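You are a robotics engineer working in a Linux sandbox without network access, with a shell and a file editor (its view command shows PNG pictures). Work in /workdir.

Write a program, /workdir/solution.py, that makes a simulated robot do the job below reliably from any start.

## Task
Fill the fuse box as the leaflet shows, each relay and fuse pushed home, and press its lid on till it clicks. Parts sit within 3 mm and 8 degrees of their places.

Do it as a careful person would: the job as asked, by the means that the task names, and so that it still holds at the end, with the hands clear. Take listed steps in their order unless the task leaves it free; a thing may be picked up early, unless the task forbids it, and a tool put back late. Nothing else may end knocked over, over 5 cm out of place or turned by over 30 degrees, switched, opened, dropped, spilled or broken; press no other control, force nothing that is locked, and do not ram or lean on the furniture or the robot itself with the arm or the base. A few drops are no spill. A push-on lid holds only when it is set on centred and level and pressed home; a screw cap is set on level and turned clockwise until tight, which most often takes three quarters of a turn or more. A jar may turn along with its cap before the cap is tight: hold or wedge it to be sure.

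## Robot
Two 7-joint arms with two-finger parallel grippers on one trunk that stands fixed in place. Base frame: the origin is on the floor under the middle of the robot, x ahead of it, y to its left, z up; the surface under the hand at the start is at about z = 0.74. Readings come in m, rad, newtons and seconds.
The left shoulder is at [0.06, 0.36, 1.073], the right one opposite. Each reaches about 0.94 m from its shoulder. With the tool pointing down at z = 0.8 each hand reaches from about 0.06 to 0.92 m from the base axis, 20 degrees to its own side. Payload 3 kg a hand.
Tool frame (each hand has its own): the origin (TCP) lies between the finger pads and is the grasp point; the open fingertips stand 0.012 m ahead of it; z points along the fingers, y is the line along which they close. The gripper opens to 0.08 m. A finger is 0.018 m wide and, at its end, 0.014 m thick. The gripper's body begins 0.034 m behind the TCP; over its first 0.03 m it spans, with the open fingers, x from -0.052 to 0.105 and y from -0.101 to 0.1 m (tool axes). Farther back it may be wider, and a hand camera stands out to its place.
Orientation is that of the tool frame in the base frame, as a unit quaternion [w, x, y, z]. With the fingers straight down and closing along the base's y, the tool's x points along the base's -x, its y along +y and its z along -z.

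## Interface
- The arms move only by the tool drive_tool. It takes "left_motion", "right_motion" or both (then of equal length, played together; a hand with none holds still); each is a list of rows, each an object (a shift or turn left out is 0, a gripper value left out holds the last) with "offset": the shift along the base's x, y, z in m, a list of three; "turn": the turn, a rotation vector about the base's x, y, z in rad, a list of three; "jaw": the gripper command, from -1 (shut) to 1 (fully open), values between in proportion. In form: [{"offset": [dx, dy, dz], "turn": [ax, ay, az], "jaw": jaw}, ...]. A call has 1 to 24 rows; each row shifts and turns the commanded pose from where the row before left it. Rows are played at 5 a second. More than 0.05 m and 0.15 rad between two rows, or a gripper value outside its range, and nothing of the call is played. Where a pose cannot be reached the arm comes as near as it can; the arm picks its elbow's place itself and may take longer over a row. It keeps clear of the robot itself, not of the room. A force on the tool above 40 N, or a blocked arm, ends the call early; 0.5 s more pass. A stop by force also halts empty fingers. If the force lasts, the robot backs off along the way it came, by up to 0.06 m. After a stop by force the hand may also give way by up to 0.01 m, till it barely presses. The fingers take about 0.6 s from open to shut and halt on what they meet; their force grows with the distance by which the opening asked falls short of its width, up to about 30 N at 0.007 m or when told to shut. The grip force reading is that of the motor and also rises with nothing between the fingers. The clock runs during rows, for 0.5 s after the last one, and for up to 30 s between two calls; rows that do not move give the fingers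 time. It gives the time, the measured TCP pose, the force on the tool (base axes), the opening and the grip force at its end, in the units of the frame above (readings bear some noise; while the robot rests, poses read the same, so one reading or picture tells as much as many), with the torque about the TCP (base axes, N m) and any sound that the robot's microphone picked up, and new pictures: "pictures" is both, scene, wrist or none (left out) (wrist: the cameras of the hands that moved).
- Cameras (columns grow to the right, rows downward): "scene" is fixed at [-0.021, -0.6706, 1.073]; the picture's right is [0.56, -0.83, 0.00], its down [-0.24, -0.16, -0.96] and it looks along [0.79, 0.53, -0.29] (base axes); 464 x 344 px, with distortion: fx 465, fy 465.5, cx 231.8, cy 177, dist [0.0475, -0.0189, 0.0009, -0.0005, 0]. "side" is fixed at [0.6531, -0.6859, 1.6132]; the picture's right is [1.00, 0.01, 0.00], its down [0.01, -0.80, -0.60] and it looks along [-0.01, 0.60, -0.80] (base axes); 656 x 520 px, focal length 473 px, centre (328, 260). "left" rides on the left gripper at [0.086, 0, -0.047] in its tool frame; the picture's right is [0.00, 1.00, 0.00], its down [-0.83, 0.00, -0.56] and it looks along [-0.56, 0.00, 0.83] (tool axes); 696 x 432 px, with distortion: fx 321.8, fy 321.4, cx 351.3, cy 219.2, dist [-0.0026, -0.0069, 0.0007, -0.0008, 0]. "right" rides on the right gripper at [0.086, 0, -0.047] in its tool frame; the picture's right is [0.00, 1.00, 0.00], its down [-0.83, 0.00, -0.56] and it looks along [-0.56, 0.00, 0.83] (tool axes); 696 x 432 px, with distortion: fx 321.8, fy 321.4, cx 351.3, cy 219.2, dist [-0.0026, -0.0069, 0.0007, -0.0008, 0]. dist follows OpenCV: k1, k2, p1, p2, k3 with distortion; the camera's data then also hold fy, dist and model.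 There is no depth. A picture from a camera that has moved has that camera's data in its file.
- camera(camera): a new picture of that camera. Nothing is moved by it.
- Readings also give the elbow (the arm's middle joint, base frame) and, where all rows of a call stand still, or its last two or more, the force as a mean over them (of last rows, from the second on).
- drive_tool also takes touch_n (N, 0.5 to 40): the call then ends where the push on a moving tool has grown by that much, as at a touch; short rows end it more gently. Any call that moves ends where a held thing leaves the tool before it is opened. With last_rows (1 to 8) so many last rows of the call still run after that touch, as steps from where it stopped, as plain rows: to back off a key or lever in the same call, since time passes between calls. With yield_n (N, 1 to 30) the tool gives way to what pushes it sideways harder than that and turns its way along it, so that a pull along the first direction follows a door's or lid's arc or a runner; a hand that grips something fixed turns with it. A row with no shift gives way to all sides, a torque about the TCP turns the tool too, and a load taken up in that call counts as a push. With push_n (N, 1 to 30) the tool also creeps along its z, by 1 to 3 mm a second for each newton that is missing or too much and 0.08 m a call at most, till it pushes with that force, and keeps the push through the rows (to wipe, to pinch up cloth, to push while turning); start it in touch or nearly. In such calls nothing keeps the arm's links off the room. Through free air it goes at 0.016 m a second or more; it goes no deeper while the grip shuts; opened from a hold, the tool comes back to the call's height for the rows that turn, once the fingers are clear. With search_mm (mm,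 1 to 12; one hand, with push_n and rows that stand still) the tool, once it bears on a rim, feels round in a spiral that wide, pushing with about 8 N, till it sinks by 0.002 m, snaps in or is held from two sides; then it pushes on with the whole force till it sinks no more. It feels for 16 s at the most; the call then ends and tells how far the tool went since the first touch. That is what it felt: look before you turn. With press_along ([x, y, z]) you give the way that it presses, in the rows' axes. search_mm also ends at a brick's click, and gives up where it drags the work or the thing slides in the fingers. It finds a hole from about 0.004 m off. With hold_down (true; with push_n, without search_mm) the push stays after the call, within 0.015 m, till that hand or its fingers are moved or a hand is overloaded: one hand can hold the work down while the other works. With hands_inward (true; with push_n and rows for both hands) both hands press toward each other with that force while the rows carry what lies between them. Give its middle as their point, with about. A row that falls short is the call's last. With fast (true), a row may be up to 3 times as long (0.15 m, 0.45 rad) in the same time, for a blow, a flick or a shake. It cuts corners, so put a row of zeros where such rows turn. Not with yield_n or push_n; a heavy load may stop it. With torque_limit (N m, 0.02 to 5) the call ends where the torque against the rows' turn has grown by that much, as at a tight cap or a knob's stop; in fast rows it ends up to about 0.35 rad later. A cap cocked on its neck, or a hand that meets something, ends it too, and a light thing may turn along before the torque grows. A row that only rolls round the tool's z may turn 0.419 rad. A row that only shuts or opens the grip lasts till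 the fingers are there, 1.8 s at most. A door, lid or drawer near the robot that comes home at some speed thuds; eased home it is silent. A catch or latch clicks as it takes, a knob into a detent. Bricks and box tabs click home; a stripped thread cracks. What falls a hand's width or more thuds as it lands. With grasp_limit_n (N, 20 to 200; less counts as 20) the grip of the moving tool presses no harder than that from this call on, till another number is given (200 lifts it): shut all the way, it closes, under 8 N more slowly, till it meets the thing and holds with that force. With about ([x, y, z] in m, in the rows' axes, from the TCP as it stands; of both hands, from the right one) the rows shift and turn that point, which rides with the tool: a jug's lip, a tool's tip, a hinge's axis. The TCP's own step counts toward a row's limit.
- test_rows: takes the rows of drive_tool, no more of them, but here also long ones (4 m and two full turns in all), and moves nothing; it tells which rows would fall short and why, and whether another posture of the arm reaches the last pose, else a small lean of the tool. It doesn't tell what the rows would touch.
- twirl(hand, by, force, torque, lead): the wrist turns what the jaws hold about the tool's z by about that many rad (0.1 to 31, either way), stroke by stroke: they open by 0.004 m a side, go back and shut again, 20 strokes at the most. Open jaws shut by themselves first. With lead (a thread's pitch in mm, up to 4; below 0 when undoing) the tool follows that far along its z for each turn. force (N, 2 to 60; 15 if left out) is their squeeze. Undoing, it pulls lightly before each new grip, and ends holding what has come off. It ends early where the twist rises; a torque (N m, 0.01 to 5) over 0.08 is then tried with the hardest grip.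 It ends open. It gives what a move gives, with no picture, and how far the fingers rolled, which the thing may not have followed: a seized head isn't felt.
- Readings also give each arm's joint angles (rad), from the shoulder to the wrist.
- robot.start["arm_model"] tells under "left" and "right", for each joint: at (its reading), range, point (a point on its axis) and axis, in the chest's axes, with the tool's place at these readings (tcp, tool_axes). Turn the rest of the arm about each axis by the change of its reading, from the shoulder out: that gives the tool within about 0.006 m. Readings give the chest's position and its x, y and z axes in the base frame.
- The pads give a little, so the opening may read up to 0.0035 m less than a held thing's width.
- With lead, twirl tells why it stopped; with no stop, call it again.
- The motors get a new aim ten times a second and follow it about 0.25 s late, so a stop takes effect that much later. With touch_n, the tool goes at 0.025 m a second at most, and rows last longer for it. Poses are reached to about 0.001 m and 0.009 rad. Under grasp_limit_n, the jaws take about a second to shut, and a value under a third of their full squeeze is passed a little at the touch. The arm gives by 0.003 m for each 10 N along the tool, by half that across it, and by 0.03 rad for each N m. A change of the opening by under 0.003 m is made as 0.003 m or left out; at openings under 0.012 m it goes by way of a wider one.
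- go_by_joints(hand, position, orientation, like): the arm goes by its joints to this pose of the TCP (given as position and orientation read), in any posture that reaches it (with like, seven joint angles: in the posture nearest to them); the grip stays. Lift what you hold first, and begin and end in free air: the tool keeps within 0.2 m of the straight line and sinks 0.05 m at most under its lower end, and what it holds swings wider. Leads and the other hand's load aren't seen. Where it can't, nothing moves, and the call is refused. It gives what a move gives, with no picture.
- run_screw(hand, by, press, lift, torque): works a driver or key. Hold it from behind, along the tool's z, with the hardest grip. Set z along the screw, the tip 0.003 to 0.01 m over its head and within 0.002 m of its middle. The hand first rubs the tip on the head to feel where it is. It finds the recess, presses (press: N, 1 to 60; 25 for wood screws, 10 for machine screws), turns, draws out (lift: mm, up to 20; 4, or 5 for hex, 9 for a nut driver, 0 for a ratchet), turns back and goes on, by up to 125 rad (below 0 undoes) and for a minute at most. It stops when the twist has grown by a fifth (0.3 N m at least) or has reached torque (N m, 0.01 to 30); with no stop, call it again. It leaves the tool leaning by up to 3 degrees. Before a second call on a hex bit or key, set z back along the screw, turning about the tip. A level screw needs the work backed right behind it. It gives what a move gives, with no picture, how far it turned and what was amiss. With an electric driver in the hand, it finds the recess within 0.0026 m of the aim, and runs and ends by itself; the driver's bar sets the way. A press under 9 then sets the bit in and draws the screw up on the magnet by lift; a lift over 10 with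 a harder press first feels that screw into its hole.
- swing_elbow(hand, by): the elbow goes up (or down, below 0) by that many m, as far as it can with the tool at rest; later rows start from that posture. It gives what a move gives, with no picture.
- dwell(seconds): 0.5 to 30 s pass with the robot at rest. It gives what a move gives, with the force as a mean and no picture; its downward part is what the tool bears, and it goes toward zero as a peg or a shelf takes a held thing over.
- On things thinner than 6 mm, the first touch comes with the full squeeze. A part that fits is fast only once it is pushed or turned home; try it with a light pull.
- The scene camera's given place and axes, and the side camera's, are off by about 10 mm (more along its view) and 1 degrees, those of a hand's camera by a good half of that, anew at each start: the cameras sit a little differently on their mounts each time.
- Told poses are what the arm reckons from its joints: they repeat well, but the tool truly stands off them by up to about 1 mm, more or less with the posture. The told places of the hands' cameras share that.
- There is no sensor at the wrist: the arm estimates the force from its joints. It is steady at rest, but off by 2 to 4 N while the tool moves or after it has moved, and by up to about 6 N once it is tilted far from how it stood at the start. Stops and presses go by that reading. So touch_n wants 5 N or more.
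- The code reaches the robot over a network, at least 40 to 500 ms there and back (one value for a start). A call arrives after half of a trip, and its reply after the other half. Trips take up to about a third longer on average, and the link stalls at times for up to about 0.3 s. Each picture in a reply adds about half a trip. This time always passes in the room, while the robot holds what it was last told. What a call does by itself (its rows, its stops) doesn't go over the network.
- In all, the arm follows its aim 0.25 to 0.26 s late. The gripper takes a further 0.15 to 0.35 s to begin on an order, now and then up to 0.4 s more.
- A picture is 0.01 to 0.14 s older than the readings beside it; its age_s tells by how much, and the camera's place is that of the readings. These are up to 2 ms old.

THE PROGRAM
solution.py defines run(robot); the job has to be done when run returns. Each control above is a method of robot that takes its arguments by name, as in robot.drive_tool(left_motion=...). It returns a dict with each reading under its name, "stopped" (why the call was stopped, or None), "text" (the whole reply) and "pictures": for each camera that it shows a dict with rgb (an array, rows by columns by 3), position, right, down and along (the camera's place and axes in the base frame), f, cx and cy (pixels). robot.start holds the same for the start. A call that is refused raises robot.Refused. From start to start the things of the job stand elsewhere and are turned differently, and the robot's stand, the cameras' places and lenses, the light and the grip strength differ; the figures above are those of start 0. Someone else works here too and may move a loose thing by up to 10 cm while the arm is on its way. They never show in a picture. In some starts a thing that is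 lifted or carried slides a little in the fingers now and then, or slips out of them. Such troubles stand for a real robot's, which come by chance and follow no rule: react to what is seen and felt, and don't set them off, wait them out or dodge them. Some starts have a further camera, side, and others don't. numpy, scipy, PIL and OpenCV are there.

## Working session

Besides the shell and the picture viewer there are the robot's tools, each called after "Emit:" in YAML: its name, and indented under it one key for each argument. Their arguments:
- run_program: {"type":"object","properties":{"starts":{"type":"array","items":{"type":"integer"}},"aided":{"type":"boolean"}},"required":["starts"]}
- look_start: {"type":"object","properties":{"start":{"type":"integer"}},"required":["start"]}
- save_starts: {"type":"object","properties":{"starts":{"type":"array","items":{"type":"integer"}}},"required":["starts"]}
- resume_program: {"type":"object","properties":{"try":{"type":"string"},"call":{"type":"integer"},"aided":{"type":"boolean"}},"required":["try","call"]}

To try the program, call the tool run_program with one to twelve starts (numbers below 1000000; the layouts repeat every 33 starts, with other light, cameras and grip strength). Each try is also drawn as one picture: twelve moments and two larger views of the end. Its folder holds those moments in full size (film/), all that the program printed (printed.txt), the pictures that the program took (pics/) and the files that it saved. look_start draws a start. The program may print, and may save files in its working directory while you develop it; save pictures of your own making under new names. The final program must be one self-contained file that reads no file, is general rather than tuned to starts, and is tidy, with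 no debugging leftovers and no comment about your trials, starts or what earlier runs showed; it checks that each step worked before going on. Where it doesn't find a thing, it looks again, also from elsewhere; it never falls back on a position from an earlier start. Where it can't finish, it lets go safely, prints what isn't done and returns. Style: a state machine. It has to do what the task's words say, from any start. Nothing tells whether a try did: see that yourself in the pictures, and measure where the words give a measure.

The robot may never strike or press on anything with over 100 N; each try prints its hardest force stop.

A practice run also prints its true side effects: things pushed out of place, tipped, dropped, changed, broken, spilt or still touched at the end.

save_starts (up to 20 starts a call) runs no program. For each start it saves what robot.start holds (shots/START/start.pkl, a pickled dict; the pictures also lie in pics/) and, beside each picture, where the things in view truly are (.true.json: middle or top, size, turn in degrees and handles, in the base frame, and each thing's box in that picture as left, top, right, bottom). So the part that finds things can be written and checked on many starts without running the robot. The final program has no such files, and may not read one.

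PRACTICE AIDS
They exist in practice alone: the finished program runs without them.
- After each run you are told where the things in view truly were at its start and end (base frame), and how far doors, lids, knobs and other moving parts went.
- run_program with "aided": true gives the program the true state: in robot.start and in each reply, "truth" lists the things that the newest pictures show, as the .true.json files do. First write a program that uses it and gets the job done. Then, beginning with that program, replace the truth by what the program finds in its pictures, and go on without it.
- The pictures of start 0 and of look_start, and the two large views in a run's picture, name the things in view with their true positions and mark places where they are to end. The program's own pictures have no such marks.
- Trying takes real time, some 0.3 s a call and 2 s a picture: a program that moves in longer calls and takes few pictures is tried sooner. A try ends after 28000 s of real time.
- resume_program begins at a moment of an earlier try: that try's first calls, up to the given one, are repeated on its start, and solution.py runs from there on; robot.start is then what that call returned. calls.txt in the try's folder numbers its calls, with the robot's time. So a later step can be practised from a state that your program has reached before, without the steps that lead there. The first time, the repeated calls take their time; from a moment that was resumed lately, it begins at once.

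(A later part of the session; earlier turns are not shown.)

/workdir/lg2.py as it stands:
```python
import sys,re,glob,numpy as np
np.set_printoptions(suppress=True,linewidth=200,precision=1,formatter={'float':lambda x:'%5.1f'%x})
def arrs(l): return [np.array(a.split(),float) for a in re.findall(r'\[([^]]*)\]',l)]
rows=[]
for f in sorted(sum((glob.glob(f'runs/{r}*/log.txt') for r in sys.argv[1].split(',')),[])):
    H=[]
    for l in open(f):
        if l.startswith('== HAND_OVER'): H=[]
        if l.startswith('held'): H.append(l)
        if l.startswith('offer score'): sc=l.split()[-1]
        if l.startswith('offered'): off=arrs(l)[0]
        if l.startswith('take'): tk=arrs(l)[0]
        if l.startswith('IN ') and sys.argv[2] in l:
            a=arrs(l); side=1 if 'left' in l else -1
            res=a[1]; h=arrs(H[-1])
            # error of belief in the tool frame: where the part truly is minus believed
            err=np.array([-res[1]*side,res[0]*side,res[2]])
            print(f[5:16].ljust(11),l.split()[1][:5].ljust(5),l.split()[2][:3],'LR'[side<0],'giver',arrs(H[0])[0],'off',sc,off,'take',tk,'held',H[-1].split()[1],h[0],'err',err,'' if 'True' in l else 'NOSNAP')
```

```bash
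cd /workdir && head -24 runs/015_start10/log.txt | cut -c1-200; grep -B12 -A12 "MISS 276" runs/015_start28/log.txt | cut -c1-150;  grep -E "^(lid|DRAG None|== .*LID)" runs/015_start9/log.txt | cut -c1-150
```

```text
== FIND_BOX 0.0 None
      #1 l 5 t2 [420.0 200.9 1060.6] F [-0.200 0.300 -0.800] w80.0 q [0.3, -0.6, 0.1, 2.7, 0.1, 0.8, -0.1]  
      #1 r 5 t2 [420.5 -199.8 1059.9] F [0.0 1.6 0.100] w80.0 q [0.3, -0.6, 0.1, 2.7, 0.1, 0.8, -0.1]  
box 0.41496792435646057 [0.690 -0.053 0.790]
== CALIBRATE 2.3 None
      #4 l 10 t7 [369.2 601.0 980.2] F [-1.000 0.100 1.000] w80.0 q [-0.2, -0.4, -0.5, 2.7, -0.2, 0.8, -0.8]  
      #4 r 10 t7 [369.9 -599.6 979.9] F [-0.100 0.100 -1.7] w80.0 q [-0.2, -0.4, -0.5, 2.7, -0.2, 0.8, -0.8]  
      #5 l 9 t9 [555.4 277.4 1043.0] F [-1.000 0.400 0.300] w80.0 q [0.1, -0.1, 0.0, 2.3, 0.0, 1.0, 0.2]  
      #7 l 13 t12 [669.1 248.8 991.5] F [-1.9 -0.600 0.300] w80.0 q [0.2, 0.4, 0.1, 1.8, -0.5, 1.2, -1.0]  
      #9 l 6 t14 [669.5 -11.0 990.9] F [0.400 0.500 0.100] w80.0 q [0.5, 0.8, 0.2, 1.0, -0.5, 1.6, -0.8]  
      #11 l 13 t17 [514.7 77.6 976.8] F [0.100 -1.300 -0.800] w80.0 q [0.4, 0.2, 0.1, 2.0, 0.2, 1.2, 0.4]  
      #13 l 5 t19 [660.4 -53.0 925.6] F [-0.300 -0.300 0.400] w80.0 q [0.6, 0.7, 0.1, 1.5, -0.1, 0.9, 0.7]  
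      #15 l 7 t21 [704.4 -40.1 926.4] F [-1.300 -0.300 -0.400] w50.0 q [0.5, 0.9, 0.1, 1.0, 0.2, 1.3, 1.1]  
      #17 l 13 t23 [688.3 -53.7 924.6] F [-0.800 0.300 1.100] w50.0 q [0.5, 1.2, 0.1, 0.4, 0.0, 1.7, 0.8]  
INT CALIBRATE 17 fell short
== RECOVER 23.2 None
      #18 l 1 t24 [662.0 -37.5 953.7] F [-1.300 -1.300 0.0] w50.0 q [0.5, 0.9, 0.1, 1.0, 0.0, 1.5, 0.8]  
== FIND_BOX 24.5 None
      #19 l 10 t28 [419.2 200.1 1059.6] F [-1.100 -0.600 -0.300] w50.0 q [0.4, -0.5, 0.0, 2.6, 0.0, 1.0, -0.2]  
      #19 r 10 t28 [419.9 -200.8 1060.4] F [1.000 0.400 -0.800] w80.0 q [0.3, -0.5, 0.1, 2.6, 0.1, 1.0, -0.2]  
box 0.379973441362381 [0.689 -0.053 0.790]
== CALIBRATE 27.9 None
      #22 l 10 t33 [368.7 599.7 979.7] F [-0.200 -0.700 -0.200] w50.0 q [-0.1, -0.4, -0.6, 2.7, -0.3, 0.8, -0.8]  
      #22 r 10 t33 [369.9 -600.3 980.6] F [0.0 0.400 -0.500] w80.0 q [-0.2, -0.4, -0.5, 2.7, -0.3, 0.8, -0.8]  
      #266 r 7 t511 [465.8 -29.5 850.4] F [1.200 1.300 0.500] w22.2 q [1.2, 0.4, -0.5, 2.3, 0.4, 0.6, -1.1]  
held 0.53 [-0.232 -0.446 -0.450] [0.000 0.157 0.000] 0.0222
      #268 r 5 t514 [635.3 65.6 872.1] F [0.500 2.4 0.0] w22.2 q [1.0, 0.8, -0.5, 1.5, 0.4, 1.0, -1.2]  
      #269 r 1 t514 [635.7 65.2 831.8] F [-0.800 1.6 1.9] w22.2 q [1.0, 0.9, -0.4, 1.5, 0.4, 0.9, -1.2]  
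      #270 r 1 t516 [635.9 66.2 832.8] F [-0.300 1.9 1.7] w22.2 q [1.0, 0.9, -0.4, 1.5, 0.4, 0.9, -1.2]  
      #271 r 5 t522 [635.2 60.8 825.4] F [-0.200 0.500 3.5] w22.2 q [1.0, 0.9, -0.4, 1.5, 0.4, 0.9, -1.2] stopped in row 5 (right hand): it sank and b
IN brown narrow relay (socket at 0, 66 mm) right False [0.672 0.390 16.7] [-0.028 -5.0 9.3] [-0.200 0.500 3.5] 6.0
      #272 r 1 t522 [635.0 60.8 825.5] F [-0.500 -0.100 -4.3] w22.2 q [1.0, 0.9, -0.4, 1.5, 0.4, 0.9, -1.2]  
      #273 r 1 t524 [635.5 61.1 830.3] F [-0.400 1.000 0.400] w22.2 q [1.0, 0.9, -0.4, 1.5, 0.4, 0.9, -1.2]  
      #274 r 1 t525 [635.8 60.7 833.0] F [0.500 1.000 -0.200] w22.2 q [1.0, 0.9, -0.4, 1.5, 0.4, 0.9, -1.2]  
      #275 r 1 t526 [635.6 60.7 836.5] F [0.400 1.400 0.0] w22.2 q [1.0, 0.8, -0.4, 1.5, 0.4, 0.9, -1.2]  
      #276 r 1 t527 [635.7 60.9 839.7] F [0.400 0.500 0.200] w22.2 q [1.0, 0.8, -0.4, 1.5, 0.4, 0.9, -1.2]  
MISS 276 brown nar 9.3
      #277 r 1 t528 [635.2 65.3 869.8] F [-0.400 1.7 1.300] w22.2 q [1.0, 0.8, -0.4, 1.5, 0.4, 0.9, -1.1]  
== INSERT 527.7 brown narrow relay (socket at 0, 66 mm)
      #278 r 5 t530 [465.7 -30.6 848.6] F [0.100 0.400 0.0] w22.2 q [1.2, 0.4, -0.5, 2.3, 0.3, 0.5, -1.1]  
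held 0.53 [-0.371 -0.458 -0.120] [-0.000 0.001 0.000] 0.0222
      #280 r 5 t532 [636.0 64.9 869.5] F [-0.700 2.2 0.800] w22.2 q [1.0, 0.8, -0.4, 1.5, 0.4, 0.9, -1.1]  
      #281 r 1 t533 [635.8 64.8 832.1] F [-0.900 2.4 1.6] w22.2 q [1.0, 0.9, -0.4, 1.5, 0.4, 0.9, -1.2]  
      #282 r 1 t534 [634.9 65.5 830.4] F [-0.800 1.300 1.000] w22.2 q [1.0, 0.9, -0.4, 1.5, 0.4, 0.9, -1.2]  
      #283 r 1 t534 [635.6 64.9 832.2] F [-1.100 1.9 0.200] w22.2 q [1.0, 0.9, -0.4, 1.5, 0.4, 0.9, -1.2]  
      #284 r 5 t540 [635.8 60.9 824.7] F [1.9 2.8 -0.100] w22.2 q [0.9, 0.9, -0.4, 1.5, 0.4, 0.9, -1.1] stopped in row 5 (right hand): it sank and bea
IN brown narrow relay (socket at 0, 66 mm) right False [0.459 -0.519 16.2] [0.659 -4.5 8.7] [1.9 2.8 -0.100] 6.0
      #285 r 2 t542 [635.8 60.9 824.7] F [-1.400 0.500 6.8] w22.2 q [0.9, 0.9, -0.4, 1.5, 0.4, 0.9, -1.1]  
      #286 r 2 t543 [635.8 60.9 824.7] F [-2.2 -0.100 9.8] w22.2 q [0.9, 0.9, -0.4, 1.5, 0.4, 0.9, -1.1]  
== FIND_LID 1558.3 orange maxi fuse (socket at -44, -90 mm)
lid (array([0.945, -0.380, 0.741]), -48.41854454475832)
DRAG None True [-50.0 3.0] [-50.0 4.0] 22
== FIND_LID 1598.8 orange maxi fuse (socket at -44, -90 mm)
lid (array([0.914, -0.376, 0.741]), -48.63839651650016)
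DRAG None True [-20.0 23.0] [-19.0 22.0] 22
== FIND_LID 1634.4 orange maxi fuse (socket at -44, -90 mm)
lid (array([0.904, -0.364, 0.741]), -49.79095372615457)
DRAG None True [-13.0 27.0] [-13.0 28.0] 22
== FIND_LID 1668.3 orange maxi fuse (socket at -44, -90 mm)
lid (array([0.897, -0.349, 0.741]), -50.35921586006247)
DRAG None True [-13.0 27.0] [-13.0 26.0] 22
== FIND_LID 1707.1 orange maxi fuse (socket at -44, -90 mm)
lid (array([0.892, -0.333, 0.741]), -50.38993000435893)
DRAG None True [-28.0 10.0] [-27.0 10.0] 20
== FIND_LID 1731.9 orange maxi fuse (socket at -44, -90 mm)
lid (array([0.881, -0.328, 0.740]), -50.71052104977354)
== TAKE_LID 1741.0 orange maxi fuse (socket at -44, -90 mm)
lid near 0.6019359608689664 [0.308 1.8 0.196] -0.44188722935490377
== SET_LID 1754.8 orange maxi fuse (socket at -44, -90 mm)
```

```bash
cd /workdir && for f in runs/015_*/log.txt; do echo -n "$f "; grep "^held" $f | awk '{printf "%.1f\n",$NF*1000}' | sort -n | uniq -c | awk '{printf "%s(%s) ",$2,$1}'; echo; done; python lg2.py 015 square | cut -c1-170 | awk '{print}' | head -40
```

```text
runs/015_start0/log.txt 27.3(3) 27.5(3) 
runs/015_start10/log.txt 
runs/015_start11/log.txt 8.0(4) 8.2(2) 11.0(6) 13.2(4) 22.0(2) 22.4(4) 27.2(3) 27.4(1) 27.6(4) 28.0(1) 28.4(5) 
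runs/015_start12/log.txt 8.0(2) 8.3(4) 11.3(5) 13.1(4) 13.3(1) 22.3(6) 27.4(4) 27.6(4) 28.3(6) 
runs/015_start2/log.txt 8.0(3) 8.2(3) 11.1(5) 13.1(2) 13.2(3) 22.1(1) 22.2(1) 22.3(4) 27.3(4) 27.5(3) 27.6(1) 28.0(2) 28.3(4) 
runs/015_start28/log.txt 8.2(5) 8.4(2) 11.2(5) 13.1(5) 22.2(3) 22.4(3) 22.6(1) 27.4(4) 27.6(4) 28.1(1) 28.3(6) 
runs/015_start4/log.txt 11.2(5) 13.2(5) 22.2(2) 22.4(4) 27.2(2) 27.4(2) 27.6(4) 
runs/015_start5/log.txt 7.9(6) 10.9(7) 12.9(2) 13.2(2) 22.1(6) 27.1(4) 27.4(4) 28.1(6) 
runs/015_start6/log.txt 11.0(2) 11.3(2) 12.9(3) 13.1(3) 22.1(3) 22.3(3) 27.1(2) 27.4(2) 27.6(4) 
runs/015_start9/log.txt 8.1(6) 11.2(5) 13.2(4) 13.4(1) 22.1(3) 22.4(3) 27.2(2) 27.4(5) 27.7(1) 28.0(4) 28.3(2) 
015_start0/ black squ R giver [  0.8   0.2  -0.9] off 0.66 [  0.3   0.3  -0.5] take [ -0.2  -0.2  -0.2] held 0.60 [ -1.2   0.1  -1.3] err [  0.9  -0.1   0.4] 
015_start0/ grey  squ L giver [ -0.4  -0.0   0.0] off 0.67 [  1.7  -0.3  -0.0] take [  0.4  -0.5   0.5] held 0.62 [ -0.3   0.1   0.6] err [ -0.2   0.4   1.3] 
015_start0/ black squ L giver [  1.0  -0.0  -0.1] off 0.63 [  1.6   0.1  -0.6] take [ -0.8   0.3  -0.7] held 0.66 [ -0.9  -0.5   0.0] err [  1.6   2.2   1.0] 
015_start11 black squ R giver [ -0.5  -0.0   0.0] off 0.57 [ -0.3  -0.3  -0.1] take [  0.5   0.3   0.3] held 0.64 [ -1.3   0.6   0.8] err [  0.9   0.4  -0.2] 
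015_start11 grey  squ L giver [ -0.5   0.1  -0.1] off 0.45 [ -0.7  -0.1   0.4] take [ -0.0  -0.9   0.6] held 0.62 [ -0.1  -0.0   1.0] err [  0.4  -0.6   0.9] 
015_start11 black squ R giver [ -0.2   0.1   0.3] off 0.51 [  1.6   0.2   0.1] take [  0.0   1.0  -0.1] held 0.69 [ -1.6   0.5   2.4] err [  1.0   0.2   0.7] 
015_start11 grey  squ L giver [ -0.7  -0.0  -0.1] off 0.49 [ -0.8  -0.0   0.3] take [ -0.2  -1.0  -0.3] held 0.59 [  0.3   0.1   0.1] err [  0.1  -0.1   0.8] 
015_start12 black squ R giver [  0.9  -0.1  -0.3] off 0.57 [ -0.6   0.1  -0.3] take [ -0.1  -0.5  -0.1] held 0.61 [ -1.1   0.5   1.0] err [  0.9  -0.3   0.1] 
015_start12 grey  squ R giver [ -0.9  -0.0   0.0] off 0.65 [ -0.4  -0.3   0.3] take [ -0.1   0.4  -0.4] held 0.60 [ -0.2  -0.1  -0.0] err [ -1.2  -0.1   0.9] 
015_start12 black squ R giver [  0.3  -0.2   0.2] off 0.54 [ -0.4  -0.1  -0.6] take [ -0.0   1.5  -0.5] held 0.55 [ -0.9   0.6   1.6] err [ -0.9  -1.2   0.4] 
015_start12 grey  squ L giver [ -1.0  -0.0  -0.3] off 0.42 [  1.1  -0.3   0.0] take [  0.3   0.2   0.1] held 0.60 [  0.6   0.2  -0.2] err [  0.3   0.5   1.3] 
015_start2/ black squ R giver [ -1.6   0.1   1.0] off 0.47 [  1.8   0.3  -0.2] take [  0.4   0.6  -0.4] held 0.57 [ -1.1   0.5   1.6] err [  1.6   0.4   0.0] 
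015_start2/ grey  squ L giver [ -0.7   0.2   0.6] off 0.68 [ -0.3  -0.4   0.5] take [ -0.3  -0.0  -0.1] held 0.62 [ -0.2   0.1   0.2] err [ -0.1   1.4   1.4] 
015_start2/ black squ R giver [ -1.3   0.0   1.1] off 0.49 [  0.9   0.2  -0.4] take [ -0.2  -0.0   1.0] held 0.55 [ -1.4   0.6   2.2] err [ -0.5  -0.4  -0.4] 
015_start2/ grey  squ L giver [ -0.8  -0.0   0.2] off 0.67 [  0.1  -0.2   0.6] take [  0.5   0.1  -0.5] held 0.61 [  0.9   0.0  -0.3] err [  0.4   0.8   0.8] 
015_start28 black squ R giver [  0.9   0.2   0.7] off 0.49 [ -1.1   0.0  -0.3] take [ -0.5   0.4   0.0] held 0.64 [ -1.1   0.5   0.5] err [  1.2  -0.2   0.6] 
015_start28 grey  squ R giver [  0.7   0.1  -0.3] off 0.60 [ -0.9  -0.3   0.3] take [  0.2  -0.0  -0.1] held 0.67 [ -0.0  -0.0   1.2] err [ -0.1  -0.1   0.9] 
015_start28 black squ L giver [ -0.4  -0.3  -0.1] off 0.57 [  0.9   0.1  -0.5] take [ -0.4   0.6  -0.1] held 0.70 [ -1.2   0.1   0.5] err [  0.8   0.1   3.2] 
015_start28 grey  squ R giver [ -0.7   0.1  -0.4] off 0.64 [  0.1  -0.3   0.3] take [ -0.2  -0.4   0.2] held 0.67 [  0.6  -0.2  -0.1] err [  0.6   0.0   0.9] 
015_start4/ black squ R giver [  1.8   0.1  -0.5] off 0.59 [ -0.6  -0.0  -0.5] take [ -0.1  -0.4   0.7] held 0.59 [ -1.0   0.1  -0.7] err [  1.2  -0.0   0.4] 
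015_start4/ grey  squ R giver [ -1.0   0.1   0.0] off 0.67 [  0.5  -0.7  -0.0] take [ -0.6   0.6   0.7] held 0.65 [ -0.3  -0.2   0.9] err [  0.2  -0.1   0.8] 
015_start4/ black squ R giver [  0.4   0.1  -0.1] off 0.57 [ -0.2  -0.1  -0.7] take [  0.7   0.3   0.4] held 0.58 [ -1.1   0.7   0.6] err [  0.2  -0.6   0.5] 
015_start4/ grey  squ R giver [ -0.4   0.1   0.1] off 0.66 [ -0.6  -0.3  -0.1] take [  0.9  -0.2   0.5] held 0.67 [ -0.0  -0.1   3.4] err [  0.1   0.1   0.7] 
015_start5/ black squ R giver [  0.2   0.1  -0.2] off 0.47 [  0.2  -0.1  -0.1] take [ -0.3  -0.0  -1.1] held 0.71 [ -1.8   0.3  -0.2] err [  1.0   0.1   1.0] 
015_start5/ grey  squ L giver [ -1.2  -0.0   0.3] off 0.54 [  0.6   0.0   0.3] take [ -0.1   0.4   0.6] held 0.66 [ -0.9   0.0   2.8] err [  0.3   0.1   1.0] 
015_start5/ black squ L giver [  0.7  -0.0  -0.3] off 0.49 [  1.7  -0.0  -0.3] take [ -0.5  -0.3  -0.2] held 0.69 [ -1.5  -0.4   0.6] err [  1.0   0.4   0.3] 
015_start5/ grey  squ L giver [ -0.0  -0.0   0.1] off 0.51 [  1.5  -0.2   0.4] take [  0.2  -0.9   0.1] held 0.65 [ -0.1  -0.0   0.7] err [  0.1  -0.0   0.1] 
015_start6/ black squ R giver [ -1.4  -0.0   0.4] off 0.52 [  0.3  -0.2  -0.0] take [  1.1   0.3   0.1] held 0.75 [ -1.0   0.3   2.5] err [  2.2   0.1  -0.5] 
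015_start6/ grey  squ R giver [ -0.8  -0.0  -0.1] off 0.64 [ -0.0   0.2  -0.1] take [ -0.4   0.5  -0.2] held 0.69 [ -0.9  -0.2   0.9] err [ -0.4   0.9   0.6] 
015_start6/ black squ L giver [ -0.5   0.0  -0.0] off 0.56 [  1.2   0.2  -0.6] take [ -0.1   0.0  -1.0] held 0.74 [ -1.4  -0.1   1.4] err [  2.5  -0.5   0.2] 
015_start6/ grey  squ R giver [ -0.9   0.0  -0.1] off 0.60 [  0.3  -0.1   0.1] take [ -0.1  -0.5   0.8] held 0.67 [ -0.3  -0.1   0.9] err [ -0.4   1.0   0.5] 
015_start9/ black squ R giver [ -2.0   0.0   1.1] off 0.68 [  0.2  -0.6  -0.1] take [ -0.0   0.9  -0.6] held 0.69 [ -0.6   0.6   1.7] err [  0.8   0.1   0.1] 
015_start9/ grey  squ R giver [ -0.6   0.1   0.8] off 0.76 [  0.2  -0.2   0.0] take [  1.2  -0.7  -0.2] held 0.64 [  0.2  -0.2   0.9] err [  0.3  -0.0   0.8] 
015_start9/ black squ L giver [  0.2   0.1   0.3] off 0.58 [  1.2  -0.0  -0.5] take [ -0.7  -0.1  -0.3] held 0.69 [ -1.6  -0.4  -1.3] err [  1.6   1.6   0.4] 
015_start9/ grey  squ R giver [ -0.4  -0.0   0.2] off 0.74 [ -0.4   0.4  -0.3] take [  0.2  -0.2   0.3] held 0.64 [  0.1  -0.1   0.5] err [ -0.6   0.1   0.7] 
```

```bash
cd /workdir && ls && wc -l src/*.py && cat build.sh ed.py devexp.py devtail.py
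```

```text
allbox.py
big.pkl
boxfit.py
build.sh
bundle.py
bundle2.py
cal.pkl
cal_all.py
col0.py
data.py
dev_survey.py
devexp.py
devtail.py
dv.py
ed.py
env0.py
flakes.py
he.py
kv.py
lg.py
lg2.py
log.txt
mounts.pkl
parts.pkl
parts0.py
pics
pnp.pkl
pnp2.pkl
ref.npy
rows.npy
runs
shots
show.py
solution.py
src
start0
t1.py
t10.py
t11.py
t12.py
t13.py
t14.py
t15.py
t16.py
t17.py
t18.py
t19.py
t2.py
t20.py
t21.py
t3.py
t4.py
t5.py
t6.py
t7.py
t8.py
t9.py
tr.py
util.py
v
viz.py
xlib.py
xlib2.py
   256 src/a_core.py
   186 src/b_model.py
   124 src/c_box.py
   197 src/d_fit.py
   219 src/e_find.py
   198 src/f_arms.py
   310 src/g_plan.py
   598 src/h_job.py
  2088 total
#!/bin/bash
cd /workdir
if [ "$1" = final ]; then cat src/[a-z]_*.py | grep -v '#dev$' > solution.py
else cat src/[a-z]_*.py > solution.py; python - <<'P'
t=open('devtail.py').read().replace("exec(open('/workdir/devexp.py').read())",open('devexp.py').read())
open('solution.py','a').write(t)
P
fi
python -c "import ast;ast.parse(open('solution.py').read())" && wc -l solution.py
def sub(f,*pairs):
    s=open(f).read()
    for a,b in pairs:
        assert s.count(a)==1,(f,a,s.count(a)); s=s.replace(a,b)
    open(f,'w').write(s)
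def swap(f,start,end,new):
    s=open(f).read(); assert s.count(start)==1,(start,s.count(start)); i=s.index(start); j=s.index(end,i+len(start)) if end else len(s)
    open(f,'w').write(s[:i]+new+s[j:])
def checkpoint(job,state):
    if job.given_up or job.tries['recover']>10: raise RuntimeError('dev abort')


import sys, pickle, os, time, traceback, copy
LOG=open('log.txt','w')
np.set_printoptions(suppress=True,linewidth=250,precision=3,formatter={'float':lambda x:('%.1f'%x if abs(x)>=1.5 or x==0 else '%.3f'%x)})
def log(*a): print(*a,file=LOG,flush=True)
def say(*a): log(*a); SAID.append(' '.join(map(str,a)))
SAID=[]; KEPT=[]; NCALL=[0]; LAST={}
def vd(v): return dict(hand=v.hand,opening=v.opening,rgb=v.rgb,focal=v.focal,centre=v.centre,dist=v.dist,size=v.size,tool=(v.tool.p,v.tool.R),pose=(v.pose.p,v.pose.R),told=(v.told.p,v.told.R))
def keep(tag,job,pose=None,view=None):
    v=view or LAST['view']
    with open('kept.pkl','ab') as f: pickle.dump(dict(tag=tag,view=vd(v),kind=job.part and job.part.kind.name,colour=job.part and job.part.colour,pose=pose and (pose.p,pose.R),socket=SOCKETS.index(job.socket) if job.socket else None,deck=(job.scene.deck.p,job.scene.deck.R),call=NCALL[0]),f)
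def checkpoint(job,state): pass
def dev_offset(job): return np.zeros(3)
_look=Arms.look
def look(self,hand):
    NCALL[0]+=1; LAST['view']=_look(self,hand); return LAST['view']
Arms.look=look
_play=Arms.play
def play(self,motions,**o):
    NCALL[0]+=1; r=_play(self,motions,**o); R=self.reading
    for h in motions:
        log('      #%d'%NCALL[0],h[0],len(motions[h]),'t%.0f'%R['clock'],self.pose(h).p*1e3,'F',self.force(h),'w%.1f'%(self.opening(h)*1e3),'q',np.round(R[h+'_joint angles'],1).tolist(),R['stopped'] or '',R.get('heard',''))
    return r
Arms.play=play
exec(open('/workdir/devexp.py').read())
def run(robot):
    t=time.time(); job=Job(robot)
    try: job.run()
    except Exception: say(traceback.format_exc())
    print('seated',len(job.scene.seated),'snaps',job.arms.clicks,'clock',job.arms.reading['clock'],'real %.0f'%(time.time()-t),'; '.join(SAID))
```

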